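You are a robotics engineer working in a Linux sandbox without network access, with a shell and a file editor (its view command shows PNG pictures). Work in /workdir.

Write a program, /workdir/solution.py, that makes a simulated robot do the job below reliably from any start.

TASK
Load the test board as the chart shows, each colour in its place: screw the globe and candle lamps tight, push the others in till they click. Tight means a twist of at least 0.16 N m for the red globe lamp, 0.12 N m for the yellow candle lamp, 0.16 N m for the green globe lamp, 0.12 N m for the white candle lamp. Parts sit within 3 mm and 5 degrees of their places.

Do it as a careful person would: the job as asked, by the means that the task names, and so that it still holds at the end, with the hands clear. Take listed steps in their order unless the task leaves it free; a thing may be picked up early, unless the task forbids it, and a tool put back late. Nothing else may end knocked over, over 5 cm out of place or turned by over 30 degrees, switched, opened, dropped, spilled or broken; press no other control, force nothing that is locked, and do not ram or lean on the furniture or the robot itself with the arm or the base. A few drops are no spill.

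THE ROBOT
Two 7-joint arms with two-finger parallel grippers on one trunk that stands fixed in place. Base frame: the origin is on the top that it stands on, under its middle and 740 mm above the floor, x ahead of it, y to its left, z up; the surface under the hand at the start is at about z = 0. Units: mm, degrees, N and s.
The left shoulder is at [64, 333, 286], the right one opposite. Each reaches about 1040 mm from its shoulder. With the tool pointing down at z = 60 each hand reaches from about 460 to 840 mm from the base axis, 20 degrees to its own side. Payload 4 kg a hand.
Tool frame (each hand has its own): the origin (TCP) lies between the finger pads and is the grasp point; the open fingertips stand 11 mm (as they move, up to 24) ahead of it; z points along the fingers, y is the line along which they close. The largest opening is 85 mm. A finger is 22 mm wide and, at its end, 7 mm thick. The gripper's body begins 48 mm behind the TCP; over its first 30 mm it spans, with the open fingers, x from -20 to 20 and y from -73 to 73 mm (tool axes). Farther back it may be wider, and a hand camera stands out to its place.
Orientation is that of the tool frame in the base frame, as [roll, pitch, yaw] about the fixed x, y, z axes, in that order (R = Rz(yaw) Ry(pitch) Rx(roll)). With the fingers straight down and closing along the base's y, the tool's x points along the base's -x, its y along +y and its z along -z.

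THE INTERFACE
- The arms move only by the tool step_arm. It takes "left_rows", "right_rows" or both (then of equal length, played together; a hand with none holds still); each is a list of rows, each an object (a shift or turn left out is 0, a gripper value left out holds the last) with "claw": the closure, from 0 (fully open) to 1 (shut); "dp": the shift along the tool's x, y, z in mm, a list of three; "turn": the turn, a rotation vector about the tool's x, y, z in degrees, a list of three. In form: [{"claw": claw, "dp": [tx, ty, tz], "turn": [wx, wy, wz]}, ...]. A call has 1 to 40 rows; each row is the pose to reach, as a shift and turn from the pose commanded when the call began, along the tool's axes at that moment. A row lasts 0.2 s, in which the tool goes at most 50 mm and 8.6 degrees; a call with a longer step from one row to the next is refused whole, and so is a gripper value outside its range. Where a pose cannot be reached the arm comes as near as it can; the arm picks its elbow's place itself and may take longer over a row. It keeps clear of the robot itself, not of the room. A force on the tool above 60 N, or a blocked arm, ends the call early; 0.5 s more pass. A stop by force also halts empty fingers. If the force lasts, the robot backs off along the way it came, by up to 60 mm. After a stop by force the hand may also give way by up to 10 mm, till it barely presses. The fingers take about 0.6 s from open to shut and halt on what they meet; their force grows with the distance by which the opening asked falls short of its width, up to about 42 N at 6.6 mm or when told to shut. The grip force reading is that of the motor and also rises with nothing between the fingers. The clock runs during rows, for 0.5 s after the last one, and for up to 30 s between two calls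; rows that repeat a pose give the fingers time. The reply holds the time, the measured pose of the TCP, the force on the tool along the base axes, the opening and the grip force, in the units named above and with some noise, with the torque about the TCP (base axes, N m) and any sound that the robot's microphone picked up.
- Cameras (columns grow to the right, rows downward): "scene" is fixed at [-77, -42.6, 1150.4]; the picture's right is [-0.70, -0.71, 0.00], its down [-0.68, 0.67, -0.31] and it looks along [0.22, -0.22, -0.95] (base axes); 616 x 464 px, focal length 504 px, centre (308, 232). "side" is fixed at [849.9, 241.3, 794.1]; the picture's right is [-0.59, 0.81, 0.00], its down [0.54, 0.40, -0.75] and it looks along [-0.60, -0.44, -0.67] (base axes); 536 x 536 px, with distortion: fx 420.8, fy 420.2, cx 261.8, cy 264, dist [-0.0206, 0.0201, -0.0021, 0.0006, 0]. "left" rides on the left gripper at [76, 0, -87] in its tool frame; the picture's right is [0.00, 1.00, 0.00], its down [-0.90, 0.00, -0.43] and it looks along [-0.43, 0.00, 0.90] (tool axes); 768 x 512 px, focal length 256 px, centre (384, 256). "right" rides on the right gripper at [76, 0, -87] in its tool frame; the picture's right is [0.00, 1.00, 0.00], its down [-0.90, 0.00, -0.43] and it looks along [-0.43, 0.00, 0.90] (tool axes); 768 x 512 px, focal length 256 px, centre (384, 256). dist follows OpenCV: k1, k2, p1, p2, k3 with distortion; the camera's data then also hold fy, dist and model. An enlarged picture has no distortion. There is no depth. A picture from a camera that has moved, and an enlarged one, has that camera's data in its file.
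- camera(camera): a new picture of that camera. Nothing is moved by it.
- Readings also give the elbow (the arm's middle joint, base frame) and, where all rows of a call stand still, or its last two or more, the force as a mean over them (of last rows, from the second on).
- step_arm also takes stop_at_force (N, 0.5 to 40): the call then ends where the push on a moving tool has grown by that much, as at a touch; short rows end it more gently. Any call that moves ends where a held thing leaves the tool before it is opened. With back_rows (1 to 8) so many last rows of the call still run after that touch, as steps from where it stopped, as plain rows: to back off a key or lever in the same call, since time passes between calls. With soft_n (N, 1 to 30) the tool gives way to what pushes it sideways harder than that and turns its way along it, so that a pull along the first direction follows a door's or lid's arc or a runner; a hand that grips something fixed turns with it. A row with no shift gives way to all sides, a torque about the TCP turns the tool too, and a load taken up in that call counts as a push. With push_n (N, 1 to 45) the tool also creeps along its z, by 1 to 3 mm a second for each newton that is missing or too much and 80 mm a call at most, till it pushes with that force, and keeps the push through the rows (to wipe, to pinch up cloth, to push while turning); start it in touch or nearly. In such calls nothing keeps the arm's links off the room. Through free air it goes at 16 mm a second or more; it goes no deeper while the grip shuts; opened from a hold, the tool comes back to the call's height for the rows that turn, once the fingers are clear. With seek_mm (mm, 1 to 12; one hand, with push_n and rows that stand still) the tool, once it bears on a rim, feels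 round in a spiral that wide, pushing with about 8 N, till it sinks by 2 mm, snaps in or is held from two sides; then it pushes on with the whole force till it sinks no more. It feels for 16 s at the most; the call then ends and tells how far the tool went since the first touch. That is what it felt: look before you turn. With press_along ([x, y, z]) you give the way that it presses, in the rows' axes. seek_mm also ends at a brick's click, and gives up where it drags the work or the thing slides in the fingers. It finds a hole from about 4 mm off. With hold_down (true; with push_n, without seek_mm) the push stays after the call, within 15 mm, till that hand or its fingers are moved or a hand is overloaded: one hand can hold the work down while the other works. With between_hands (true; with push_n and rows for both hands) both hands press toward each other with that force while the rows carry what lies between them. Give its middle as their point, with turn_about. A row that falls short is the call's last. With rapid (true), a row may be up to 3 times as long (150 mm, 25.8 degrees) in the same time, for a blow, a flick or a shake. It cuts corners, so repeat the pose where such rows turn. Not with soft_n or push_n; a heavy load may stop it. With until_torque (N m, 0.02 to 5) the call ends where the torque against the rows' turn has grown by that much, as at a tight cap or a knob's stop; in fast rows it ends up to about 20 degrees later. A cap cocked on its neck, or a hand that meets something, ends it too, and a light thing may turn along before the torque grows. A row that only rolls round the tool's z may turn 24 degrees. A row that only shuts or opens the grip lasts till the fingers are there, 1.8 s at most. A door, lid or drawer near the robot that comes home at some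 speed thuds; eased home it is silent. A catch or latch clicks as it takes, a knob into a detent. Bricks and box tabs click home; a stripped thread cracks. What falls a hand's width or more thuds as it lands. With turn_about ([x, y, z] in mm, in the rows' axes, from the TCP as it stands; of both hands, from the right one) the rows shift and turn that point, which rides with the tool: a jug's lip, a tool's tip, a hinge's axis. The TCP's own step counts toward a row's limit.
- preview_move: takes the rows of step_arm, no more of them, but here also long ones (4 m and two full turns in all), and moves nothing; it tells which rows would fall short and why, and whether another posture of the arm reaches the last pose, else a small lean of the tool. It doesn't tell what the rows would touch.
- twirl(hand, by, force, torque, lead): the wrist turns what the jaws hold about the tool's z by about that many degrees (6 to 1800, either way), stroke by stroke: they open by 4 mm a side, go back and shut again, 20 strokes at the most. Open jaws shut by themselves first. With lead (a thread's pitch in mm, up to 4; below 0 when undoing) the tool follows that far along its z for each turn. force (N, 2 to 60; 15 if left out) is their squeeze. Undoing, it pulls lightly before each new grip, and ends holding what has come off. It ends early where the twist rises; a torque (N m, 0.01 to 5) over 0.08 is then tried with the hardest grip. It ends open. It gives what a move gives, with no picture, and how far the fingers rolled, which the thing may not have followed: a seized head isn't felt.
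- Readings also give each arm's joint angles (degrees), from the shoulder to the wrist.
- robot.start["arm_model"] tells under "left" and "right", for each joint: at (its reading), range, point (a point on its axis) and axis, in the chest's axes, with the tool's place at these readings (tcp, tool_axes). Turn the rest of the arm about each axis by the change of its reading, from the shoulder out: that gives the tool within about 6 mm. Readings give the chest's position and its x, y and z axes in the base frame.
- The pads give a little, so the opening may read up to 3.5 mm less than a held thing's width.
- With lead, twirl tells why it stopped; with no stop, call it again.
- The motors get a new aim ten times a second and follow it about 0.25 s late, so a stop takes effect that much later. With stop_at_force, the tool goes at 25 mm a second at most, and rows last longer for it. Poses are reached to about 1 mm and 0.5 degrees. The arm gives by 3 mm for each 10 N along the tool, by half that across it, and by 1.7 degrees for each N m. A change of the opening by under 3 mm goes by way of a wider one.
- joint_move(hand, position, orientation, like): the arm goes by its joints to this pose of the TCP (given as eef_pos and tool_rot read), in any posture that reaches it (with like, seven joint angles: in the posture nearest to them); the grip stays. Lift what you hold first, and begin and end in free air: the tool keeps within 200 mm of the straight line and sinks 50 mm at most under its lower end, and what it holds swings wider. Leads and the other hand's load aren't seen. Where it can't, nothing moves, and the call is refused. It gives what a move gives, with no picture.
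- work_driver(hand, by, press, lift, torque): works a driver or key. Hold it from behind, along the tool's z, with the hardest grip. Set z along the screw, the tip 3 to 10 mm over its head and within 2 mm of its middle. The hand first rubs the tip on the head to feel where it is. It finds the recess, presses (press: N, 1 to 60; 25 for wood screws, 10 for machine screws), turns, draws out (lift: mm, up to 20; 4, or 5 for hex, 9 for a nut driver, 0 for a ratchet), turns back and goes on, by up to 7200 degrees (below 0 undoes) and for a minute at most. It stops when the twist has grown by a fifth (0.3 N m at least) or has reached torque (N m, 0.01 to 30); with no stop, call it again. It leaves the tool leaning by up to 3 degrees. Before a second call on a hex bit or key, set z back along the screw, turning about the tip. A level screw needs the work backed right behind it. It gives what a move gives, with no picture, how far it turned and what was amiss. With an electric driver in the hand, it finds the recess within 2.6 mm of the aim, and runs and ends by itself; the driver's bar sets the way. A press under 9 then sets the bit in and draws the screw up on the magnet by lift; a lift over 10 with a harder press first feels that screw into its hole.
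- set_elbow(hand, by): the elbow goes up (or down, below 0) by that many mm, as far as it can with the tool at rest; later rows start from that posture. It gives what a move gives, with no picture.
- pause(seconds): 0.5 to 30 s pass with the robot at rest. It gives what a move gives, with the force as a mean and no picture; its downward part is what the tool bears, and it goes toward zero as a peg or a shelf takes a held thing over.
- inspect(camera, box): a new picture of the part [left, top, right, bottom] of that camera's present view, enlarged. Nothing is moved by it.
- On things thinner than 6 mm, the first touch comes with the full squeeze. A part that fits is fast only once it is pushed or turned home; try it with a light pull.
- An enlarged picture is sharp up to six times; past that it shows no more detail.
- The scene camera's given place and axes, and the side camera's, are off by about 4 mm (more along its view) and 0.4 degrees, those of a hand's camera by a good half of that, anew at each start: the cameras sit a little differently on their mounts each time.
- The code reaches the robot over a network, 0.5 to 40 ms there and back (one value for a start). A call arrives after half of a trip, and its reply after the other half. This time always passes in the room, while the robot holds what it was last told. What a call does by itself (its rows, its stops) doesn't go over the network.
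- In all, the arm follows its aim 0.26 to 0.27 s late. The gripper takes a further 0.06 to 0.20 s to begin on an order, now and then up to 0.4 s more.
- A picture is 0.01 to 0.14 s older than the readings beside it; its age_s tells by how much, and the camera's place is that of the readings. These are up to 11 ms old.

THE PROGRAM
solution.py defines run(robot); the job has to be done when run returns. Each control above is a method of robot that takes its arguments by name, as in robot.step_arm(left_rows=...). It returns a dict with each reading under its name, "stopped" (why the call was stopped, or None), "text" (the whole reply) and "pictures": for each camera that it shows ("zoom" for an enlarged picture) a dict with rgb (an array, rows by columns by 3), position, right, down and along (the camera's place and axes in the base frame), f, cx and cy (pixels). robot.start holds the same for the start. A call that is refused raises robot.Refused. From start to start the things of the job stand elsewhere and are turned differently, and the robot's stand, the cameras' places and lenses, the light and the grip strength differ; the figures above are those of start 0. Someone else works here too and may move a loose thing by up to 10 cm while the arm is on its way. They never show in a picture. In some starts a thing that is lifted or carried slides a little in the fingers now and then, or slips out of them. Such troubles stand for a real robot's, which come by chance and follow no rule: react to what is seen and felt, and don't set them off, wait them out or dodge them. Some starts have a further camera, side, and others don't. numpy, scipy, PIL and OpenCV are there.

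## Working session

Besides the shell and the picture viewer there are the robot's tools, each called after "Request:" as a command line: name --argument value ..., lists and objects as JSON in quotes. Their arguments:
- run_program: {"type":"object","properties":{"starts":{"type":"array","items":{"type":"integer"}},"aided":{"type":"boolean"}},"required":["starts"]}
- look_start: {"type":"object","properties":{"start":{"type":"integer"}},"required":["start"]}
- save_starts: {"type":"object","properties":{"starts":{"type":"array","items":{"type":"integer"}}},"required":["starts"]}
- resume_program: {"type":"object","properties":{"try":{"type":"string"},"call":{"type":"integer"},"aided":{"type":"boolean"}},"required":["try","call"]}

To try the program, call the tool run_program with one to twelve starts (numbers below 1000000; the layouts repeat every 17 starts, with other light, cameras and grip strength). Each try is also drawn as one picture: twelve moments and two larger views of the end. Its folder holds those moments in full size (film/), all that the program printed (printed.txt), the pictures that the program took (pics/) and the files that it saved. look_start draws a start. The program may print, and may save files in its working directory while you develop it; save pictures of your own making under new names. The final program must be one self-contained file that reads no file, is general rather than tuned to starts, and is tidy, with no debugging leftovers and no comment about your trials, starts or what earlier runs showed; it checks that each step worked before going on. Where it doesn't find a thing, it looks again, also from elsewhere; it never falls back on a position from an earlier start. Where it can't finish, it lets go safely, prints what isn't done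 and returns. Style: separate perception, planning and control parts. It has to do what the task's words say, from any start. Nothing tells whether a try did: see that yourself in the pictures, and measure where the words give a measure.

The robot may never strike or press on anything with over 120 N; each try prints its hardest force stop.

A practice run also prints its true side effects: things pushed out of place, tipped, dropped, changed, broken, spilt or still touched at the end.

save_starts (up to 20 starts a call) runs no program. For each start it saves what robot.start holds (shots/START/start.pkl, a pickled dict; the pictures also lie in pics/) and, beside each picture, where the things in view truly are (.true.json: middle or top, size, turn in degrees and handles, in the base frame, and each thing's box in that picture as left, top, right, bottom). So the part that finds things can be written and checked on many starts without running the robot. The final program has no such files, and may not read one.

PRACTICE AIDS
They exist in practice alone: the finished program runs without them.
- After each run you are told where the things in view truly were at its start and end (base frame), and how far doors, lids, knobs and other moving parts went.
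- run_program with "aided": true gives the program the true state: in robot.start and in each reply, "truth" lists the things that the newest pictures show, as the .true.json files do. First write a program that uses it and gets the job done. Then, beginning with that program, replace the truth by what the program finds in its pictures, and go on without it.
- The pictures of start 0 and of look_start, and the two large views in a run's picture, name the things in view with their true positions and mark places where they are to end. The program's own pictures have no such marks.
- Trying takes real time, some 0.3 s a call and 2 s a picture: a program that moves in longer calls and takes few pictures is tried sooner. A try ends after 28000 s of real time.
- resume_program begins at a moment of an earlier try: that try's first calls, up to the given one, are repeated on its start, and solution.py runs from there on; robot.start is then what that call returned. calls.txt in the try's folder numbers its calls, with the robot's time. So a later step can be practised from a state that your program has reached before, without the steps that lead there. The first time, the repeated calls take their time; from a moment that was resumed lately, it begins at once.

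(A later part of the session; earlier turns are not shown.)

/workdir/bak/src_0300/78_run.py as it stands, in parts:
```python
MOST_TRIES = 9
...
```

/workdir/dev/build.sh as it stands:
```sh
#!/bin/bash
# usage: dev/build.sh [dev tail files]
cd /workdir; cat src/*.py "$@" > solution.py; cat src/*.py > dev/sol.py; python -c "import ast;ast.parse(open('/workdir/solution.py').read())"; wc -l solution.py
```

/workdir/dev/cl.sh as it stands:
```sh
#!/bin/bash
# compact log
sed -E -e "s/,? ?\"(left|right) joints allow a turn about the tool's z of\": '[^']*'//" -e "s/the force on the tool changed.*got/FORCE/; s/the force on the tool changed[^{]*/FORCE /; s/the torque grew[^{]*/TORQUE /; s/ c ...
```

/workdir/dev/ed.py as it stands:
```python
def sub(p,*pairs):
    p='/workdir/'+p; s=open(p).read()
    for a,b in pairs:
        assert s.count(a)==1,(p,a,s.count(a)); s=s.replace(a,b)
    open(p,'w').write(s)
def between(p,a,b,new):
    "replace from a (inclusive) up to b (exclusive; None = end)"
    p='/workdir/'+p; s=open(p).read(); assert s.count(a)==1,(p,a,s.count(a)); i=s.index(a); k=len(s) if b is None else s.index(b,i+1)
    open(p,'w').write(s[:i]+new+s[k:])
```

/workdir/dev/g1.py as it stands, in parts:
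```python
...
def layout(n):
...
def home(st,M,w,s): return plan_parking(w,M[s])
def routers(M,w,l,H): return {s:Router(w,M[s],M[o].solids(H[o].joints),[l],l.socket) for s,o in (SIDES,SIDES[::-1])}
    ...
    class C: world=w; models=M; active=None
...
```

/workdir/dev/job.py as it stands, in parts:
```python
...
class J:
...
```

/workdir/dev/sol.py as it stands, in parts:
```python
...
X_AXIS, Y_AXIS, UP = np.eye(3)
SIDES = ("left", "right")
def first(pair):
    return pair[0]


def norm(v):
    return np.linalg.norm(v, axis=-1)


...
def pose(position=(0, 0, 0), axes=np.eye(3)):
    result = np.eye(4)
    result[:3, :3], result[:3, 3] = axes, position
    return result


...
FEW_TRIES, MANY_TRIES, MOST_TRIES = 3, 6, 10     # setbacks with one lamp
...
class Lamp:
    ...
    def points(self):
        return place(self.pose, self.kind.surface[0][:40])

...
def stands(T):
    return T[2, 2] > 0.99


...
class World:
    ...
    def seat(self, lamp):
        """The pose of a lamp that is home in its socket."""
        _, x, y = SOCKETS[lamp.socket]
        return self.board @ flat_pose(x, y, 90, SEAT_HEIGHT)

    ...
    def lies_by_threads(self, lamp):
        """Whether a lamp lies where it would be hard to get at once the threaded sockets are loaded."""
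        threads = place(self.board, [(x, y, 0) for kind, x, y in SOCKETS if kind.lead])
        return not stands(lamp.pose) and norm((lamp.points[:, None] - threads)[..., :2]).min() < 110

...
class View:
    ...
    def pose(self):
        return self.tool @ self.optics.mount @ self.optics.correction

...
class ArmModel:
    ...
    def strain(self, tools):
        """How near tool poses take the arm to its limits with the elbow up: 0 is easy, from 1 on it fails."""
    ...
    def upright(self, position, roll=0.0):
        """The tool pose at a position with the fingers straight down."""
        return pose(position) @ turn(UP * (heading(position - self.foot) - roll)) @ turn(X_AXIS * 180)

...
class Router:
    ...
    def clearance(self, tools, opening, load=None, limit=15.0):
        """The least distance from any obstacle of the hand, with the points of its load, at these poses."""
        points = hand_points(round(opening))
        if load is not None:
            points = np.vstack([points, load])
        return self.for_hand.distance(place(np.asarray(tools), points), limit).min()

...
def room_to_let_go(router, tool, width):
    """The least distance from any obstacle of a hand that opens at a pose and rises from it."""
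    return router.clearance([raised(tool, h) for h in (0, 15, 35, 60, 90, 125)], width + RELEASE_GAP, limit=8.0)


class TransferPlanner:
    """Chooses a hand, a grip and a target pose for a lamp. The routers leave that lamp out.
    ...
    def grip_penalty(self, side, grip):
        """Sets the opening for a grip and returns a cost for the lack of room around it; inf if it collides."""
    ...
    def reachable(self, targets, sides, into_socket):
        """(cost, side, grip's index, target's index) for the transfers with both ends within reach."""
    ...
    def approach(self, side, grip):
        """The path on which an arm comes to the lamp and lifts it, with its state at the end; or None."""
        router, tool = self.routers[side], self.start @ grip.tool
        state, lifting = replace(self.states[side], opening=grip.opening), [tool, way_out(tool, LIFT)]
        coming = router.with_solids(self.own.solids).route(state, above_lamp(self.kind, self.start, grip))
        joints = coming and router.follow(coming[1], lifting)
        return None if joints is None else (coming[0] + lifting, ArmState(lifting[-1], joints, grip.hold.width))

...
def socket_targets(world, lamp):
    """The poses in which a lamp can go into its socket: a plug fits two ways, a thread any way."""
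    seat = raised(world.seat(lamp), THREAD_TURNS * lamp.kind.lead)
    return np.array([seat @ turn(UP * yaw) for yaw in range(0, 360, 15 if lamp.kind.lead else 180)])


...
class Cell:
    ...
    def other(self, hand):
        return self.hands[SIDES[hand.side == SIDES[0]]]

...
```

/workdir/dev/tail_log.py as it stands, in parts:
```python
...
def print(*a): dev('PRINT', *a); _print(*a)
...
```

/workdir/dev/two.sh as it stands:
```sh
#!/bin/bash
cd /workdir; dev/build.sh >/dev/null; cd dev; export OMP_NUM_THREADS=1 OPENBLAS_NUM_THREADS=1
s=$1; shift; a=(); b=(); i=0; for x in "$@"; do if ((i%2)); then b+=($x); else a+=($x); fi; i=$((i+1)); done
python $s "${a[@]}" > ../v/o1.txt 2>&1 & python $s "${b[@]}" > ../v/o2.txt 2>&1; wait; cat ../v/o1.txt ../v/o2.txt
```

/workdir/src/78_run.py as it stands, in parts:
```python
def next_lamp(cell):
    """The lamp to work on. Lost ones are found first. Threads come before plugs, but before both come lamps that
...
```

```bash
cd /workdir/dev && cat > q6.py <<'E'
from g1 import *
np.set_printoptions(precision=1)
n,col=sys.argv[1:3]; st,M,w=layout(n); H={s:home(st,M,w,s) for s in SIDES}; C={l.colour:l for l in w.lamps}; L=C[col]
for c in sys.argv[3:]: C[c].pose=w.seat(C[c]); C[c].done=True
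R=routers(M,w,L,H); P=TransferPlanner(L.kind,L.pose,R,H); print(L.pose[:3],len(P.grips),'board',w.board[:2,3],'feet',[M[s].foot for s in SIDES])
print([(l.colour,l.pose[:2,3]) for l in w.lamps if l.pose is not None and norm(l.pose[:3,3]-L.pose[:3,3])<200],[c[:2,3] for c in w.carriers])
for s in SIDES:
    ok=[g for g in P.grips if R[s].model.strain(L.pose@g.tool)<.95]; free=[g for g in ok if P.grip_penalty(s,g)<np.inf]
    print(s,len(ok),len(free),[(round(g.lean),g.hold.width,round(g.cost,1),bool(P.approach(s,g))) for g in free[:12]])
    if ok: print(' best clearance',sorted([round(float(R[s].clearance([L.pose@g.tool],g.hold.width,limit=8.)),1) for g in ok])[-8:])
    r=P.reachable(socket_targets(w,L),[s],True); print(' reachable',len(r),sorted([(round(float(c),1),round(P.grips[g].lean),round(float(room_to_let_go(R[s],socket_targets(w,L)[t]@P.grips[g].tool,P.grips[g].hold.width)),1),P.grips[g] in free) for c,_,g,t in r])[:8])
E
python q6.py 11 teal red green yellow white; python q6.py 3 orange red green yellow white pink teal blue; ./cl.sh ../runs/011_start11/dev.txt | grep -A12 "examine:teal" | cut -c1-200 | head -30
```

```text
[[   0.8    0.6    0.   218.1]
 [   0.1   -0.1   -1.  -106. ]
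 [  -0.6    0.8   -0.1   22. ]] 240 board [286.9 100. ] feet [array([ 60.2, 329.9,   0. ]), array([  60. , -330.1,    0. ])]
[('green', array([324.9,  58. ])), ('white', array([324.9, -26. ])), ('blue', array([ 126., -187.])), ('teal', array([ 218.1, -106. ]))] [array([ 310., -215.]), array([310., 415.])]
left 142 0 []
 best clearance [0.1, 0.2, 0.3, 0.3, 0.5, 0.5, 0.8, 0.8]
 reachable 136 [(8.3, 76, -18.6, False), (8.5, 76, -18.7, False), (8.8, 76, -17.6, False), (8.8, 76, -16.9, False), (8.9, 76, -18.6, False), (9.1, 76, -18.6, False), (9.1, 90, -18.7, False), (9.1, 90, -18.4, False)]
right 240 0 []
 best clearance [0.3, 0.3, 0.5, 0.5, 0.8, 0.8, 0.9, 0.9]
 reachable 392 [(5.6, 45, 8.0, False), (5.7, 45, 8.0, False), (5.7, 45, 8.0, False), (5.8, 45, 8.0, False), (5.9, 45, -4.0, False), (5.9, 45, 8.0, False), (5.9, 45, 8.0, False), (6.0, 45, -3.1, False)]
[[ -0.2   1.    0.  117. ]
 [ -1.   -0.2   0.  431. ]
 [  0.    0.    1.    0. ]] 156 board [286.9 200. ] feet [array([ 60. , 329.9,   0. ]), array([  59.8, -330.1,    0. ])]
[('orange', array([117., 431.])), ('pink', array([248.9, 290. ])), ('purple', array([195., 421.]))] [array([ 310., -115.]), array([338., 541.])]
left 44 14 [(54, 48.3, np.float64(2.5), True), (54, 48.3, np.float64(2.5), True), (63, 48.3, np.float64(2.0), True), (54, 48.3, np.float64(0.8), True), (36, 48.3, np.float64(0.4), True), (45, 48.3, np.float64(0.6), True), (54, 48.3, np.float64(0.8), True), (36, 48.3, np.float64(0.4), True), (45, 48.3, np.float64(0.6), True), (54, 48.3, np.float64(0.8), True), (36, 48.3, np.float64(0.4), True), (45, 48.3, np.float64(0.6), True)]
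 best clearance [8.0, 8.0, 8.0, 8.0, 8.0, 8.0, 8.0, 8.0]
 reachable 51 [(1.5, 36, -2.9, True), (1.5, 36, -2.5, True), (1.5, 36, -2.5, True), (1.6, 36, -3.1, True), (2.1, 45, -4.1, False), (2.1, 45, -3.7, True), (2.1, 45, -3.7, True), (2.2, 45, -3.8, True)]
right 53 1 [(54, 48.3, np.float64(2.5), False)]
 best clearance [-10.4, -7.3, -1.8, 1.2, 4.4, 4.4, 7.4, 8.0]
 reachable 72 [(1.2, 24, -3.5, False), (1.6, 24, 8.0, False), (1.8, 24, 2.8, False), (1.8, 36, -2.9, False), (2.1, 36, 8.0, False), (2.2, 24, -3.5, False), (2.2, 24, -0.4, False), (2.3, 36, -2.9, False)]
[370 629s] >> examine:teal
[371 633s] r 9 {} p [305.6, -419.7, 160.5] w 85.3 F [0.2, -0.1, -0.2] Tz 0.0 
[374 636s] r 9 {} p [394.6, -47.4, 160.8] w 85.3 F [-0.1, 0.3, 0.2] Tz 0.01 
[376 638s] r 1 {} p [397.1, -47.3, 159.9] w 85.3 F [0.9, -0.3, 0.0] Tz 0.04 
[377 638s] find teal 0.90 tip [ 214.2 -104.2 10.3] tilt 92.4 yaw 1.9 ERR(0) [-1.1 0.3 0.2] tilt 93 dyaw -0.1
[377 638s] measure_lamp teal 3 q 0.64 tip [ 214.2 -104.2 10.3] tilt 92.4 yaw 1.9 ERR(0) [-1.1 0.3 0.2] tilt 93 dyaw -0.1
[377 638s] plan_transfer left [128.7 611.3 11.1] lean 90 w 32.4 open 54.4 at [-0. 19.5 33. ] cost 3.7
[379 659s] set_elbow {'left hand out of reach, approached as far as the arm can': 'row 1'}
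[379 659s] >> pick:teal
[380 666s] l 30 {} p [215.4, -139.7, 338.5] w 54.8 F [0.2, -0.7, -0.3] Tz -0.01 
[382 668s] measure_lamp teal 4 q 0.65 tip [ 214.8 -104.5 10.7] tilt 92.4 yaw 1.8 ERR(0) [-0.6 0.1 0.6] tilt 93 dyaw -0.2
[384 672s] l 7 {'stop_at_force': (4.0)} p [214.7, -138.1, 28.9] w 54.8 F [-0.5, -0.2, 0.0] Tz 0.0 
[385 672s] measure_lamp teal 5 q 0.70 tip [ 215.1 -104.7 11. ] tilt 92.6 yaw 1.6 ERR(0) [-0.5 -0.1 0.7] tilt 93 dyaw -0.4
--
[400 699s] >> examine:teal
[401 701s] l 5 {} p [363.8, 580.9, 160.2] w 85.1 F [-1.0, 0.7, 1.1] Tz 0.01 
[404 706s] l 15 {} p [302.2, 243.8, 161.1] w 85.1 F [0.9, -0.5, -0.8] Tz -0.01 
[406 711s] l 20 {} p [344.2, 667.0, 159.1] w 85.1 F [-0.6, 0.2, 0.1] Tz 0.01 
[407 711s] find teal 0.86 tip [128.1 612. 11.2] tilt 92.9 yaw 61.8 ERR(0) [0.6 0.1 0.6] tilt 93 dyaw -0.2
[407 711s] measure_lamp teal 3 q 0.63 tip [128.1 612. 11.2] tilt 92.9 yaw 61.8 ERR(0) [0.6 0.1 0.6] tilt 93 dyaw -0.2
[407 711s] plan_transfer left socket lean 45 w 32.4 open 54.4 at [-0. 18.7 41.8] cost 4.5
[407 711s] >> pick:teal
[408 719s] l 13 {} p [165.2, 590.8, 59.9] w 54.4 F [0.6, 0.7, 0.6] Tz -0.01 
[409 719s] measure_lamp teal 4 q 0.63 tip [128.1 611.9 11.1] tilt 92.9 yaw 61.9 ERR(0) [0.7 0.2 0.6] tilt 93 dyaw -0.1
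[411 722s] l 8 {'stop_at_force': (4.0)} p [166.5, 592.9, 27.5] w 54.4 F [0.0, -0.5, 0.2] Tz 0.04 
[412 722s] measure_lamp teal 5 q 0.63 tip [128.1 612. 11.1] tilt 92.9 yaw 62.0 ERR(0) [0.7 0.2 0.5] tilt 93 dyaw -0.0
[415 726s] l 1 {} p [165.3, 592.1, 27.6] w 32.5 F [-0.3, -0.7, 0.4] Tz 0.0 
```

```bash
cd /workdir/dev && cat > /tmp/e.py <<'E'
import sys; sys.path.insert(0,'/workdir/dev')
from ed import *
between('src/48_sockets.py','def likely_side(','def held_between_pads','''def arm_effort(model, points):
    """How hard it is for an arm to get to some points with its fingers straight down: above 1 it has to lean them."""
    tools = np.array([model.upright(point * (1, 1, 0) + UP * 90) for point in points])
    return (model.strain(tools) ** 2).sum() + norm(tools[:, :3, 3] - model.foot).sum() / 2000


def likely_side(models, points, active):
    """The side whose hand gets to some points most easily."""
    return min(models, key=lambda side: arm_effort(models[side], points) + 0.1 * (side != active))


''')
between('src/78_run.py','def next_lamp','def load_board','''def next_lamp(cell):
    """The lamp to work on. Lost ones are found first. Threads come before plugs, but before both come lamps that are
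    in the way. Those that lie or are hard to reach come first, while there is most room. Troublesome ones wait."""
    world = cell.world
    blocked = [lamp for lamp in world.lamps if lamp.blocked and lamp.pose is not None]

    def rank(lamp):
        troubled = lamp.tries >= MANY_TRIES
        if lamp.pose is None:
            return troubled, -1
        in_the_way = lamp.tries < FEW_TRIES and world.lies_by_threads(lamp)
        in_the_way |= any(norm(other.points - lamp.points[:, None]).min() < 80 for other in blocked)
        ends = [lamp.pose[:3, 3], world.seat(lamp)[:3, 3]]
        side = likely_side(cell.models, ends, cell.active)
        return (troubled, lamp.blocked, not lamp.threaded, not in_the_way, not lamp.kind.lead, stands(lamp.pose),
                arm_effort(cell.models[side], ends) < 1.1, side != cell.active)

    return min((lamp for lamp in world.lamps if not lamp.done and lamp.tries < MOST_TRIES), key=rank, default=None)


''')
E
python /tmp/e.py; rm ../runs/009_start11/lying.pkl; python - <<'E'
import sys; sys.path.insert(0,'/workdir/dev')
from job import *
j=J('011_start11'); pickle.dump(j.by[385]['lamps']['teal'],open('/workdir/runs/009_start11/lying.pkl','wb'))
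E
./two.sh g1.py 0 1 2 3 6 7 8 10 11 13 16 15
```

```text
0 by-250 red:r0c0.3 gre:r0c0.3 yel:r0c0.2 whi:r0c0.2 blu:r12c0.5 tea:r24c0.8 pin:r12c0.4 bla:r0c0.0 ora:l12c1.6 pur:l12c0.7 7s
2 by-50 whi:r45c3.6 red:r0c0.2 yel:r0c0.3 gre:l0c0.3 ora:r12c0.4 blu:r12c0.4 pur:r0c0.1 bla:r0c0.1 pin:l0c0.0 tea:l36c2.0 6s
6 by-250 red:r0c0.2 gre:r0c0.3 yel:r12c1.6 whi:r0c0.2 blu:r12c0.5 tea:r24c1.0 pin:r12c0.4 bla:l54c6.3 ora:l12c1.0 pur:l0c0.1 21s
8 by250 red:l0c0.3 gre:l0c0.3 yel:l0c0.3 whi:l0c0.2 pur:l12c0.5 bla:l24c0.8 ora:l12c0.4 tea:l0c0.2 blu:r12c0.5 pin:r12c0.5 6s
11 by100 red:l0c0.3 gre:l0c0.3 yel:l0c0.4 whi:r0c0.3 tea*:l63c6.0->[ 200. -400.]T0 bla:l24c0.8 tea:l12c1.4 blu:l12c0.4 ora:l12c0.5 pur:l0c0.1 pin:r0c0.0 7s
16 by0 whi:r24c2.2 red:r0c0.3 yel:r0c0.2 gre:l0c0.3 blu*:r90c3.0->[ 202. -448.]T64 blu*:r24c2.4 pur:r36c2.2 ora:l12c0.4 pin:l0c0.2 tea:l0c0.1 bla:r24c1.5 9s
1 by-150 pin*:r90c3.3->[ 188. -599.]T90 whi:r36c2.9 red:r0c0.3 gre:r0c0.3 yel:l0c0.3 pin*:r45c4.7 blu:r12c0.3 bla:l0c0.1 ora:l12c0.4 pur:l0c0.0 tea:l0c0.5 11s
3 by200 gre*:r45c5.5 yel:l12c1.8 red:l0c0.2 whi:l12c1.6 pin:l24c1.0 ora:l36c1.5 pur:r24c1.5 bla:r12c1.0 blu:r12c0.3 tea:r0c0.2 7s
7 by50 red:l0c0.3 yel:l0c0.3 gre:r0c0.2 whi:r0c0.3 bla:r0c0.3 tea:r0c0.0 blu:l24c1.1 ora:l12c0.4 pin:l0c0.1 pur:l0c0.2 5s
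10 by50 red:r0c0.3 gre:r24c2.2 yel:l0c0.3 whi:l0c0.3 bla:l12c0.5 ora:r24c1.8 pin:r0c0.1 pur:l0c0.5 blu:l12c0.7 tea:r0c0.0 5s
13 by-50 yel:l24c2.4 red:l0c0.3 gre:r24c2.5 whi:r0c0.3 tea:r12c0.4 blu:r12c0.5 ora:l12c0.5 pin:l12c0.5 pur:l0c0.2 bla:l0c0.2 6s
15 by50 gre*:l36c4.8 red:r12c1.8 whi:r0c0.3 yel:l0c0.3 pur:l24c0.8 bla:l12c0.5 blu:r12c0.5 ora:r12c0.4 pin:l0c0.2 tea:l0c0.1 4s
```

```bash
cd /workdir && cp -r src bak/src_0400 && dev/build.sh dev/tail_log.py
```

```text
2534 solution.py
```

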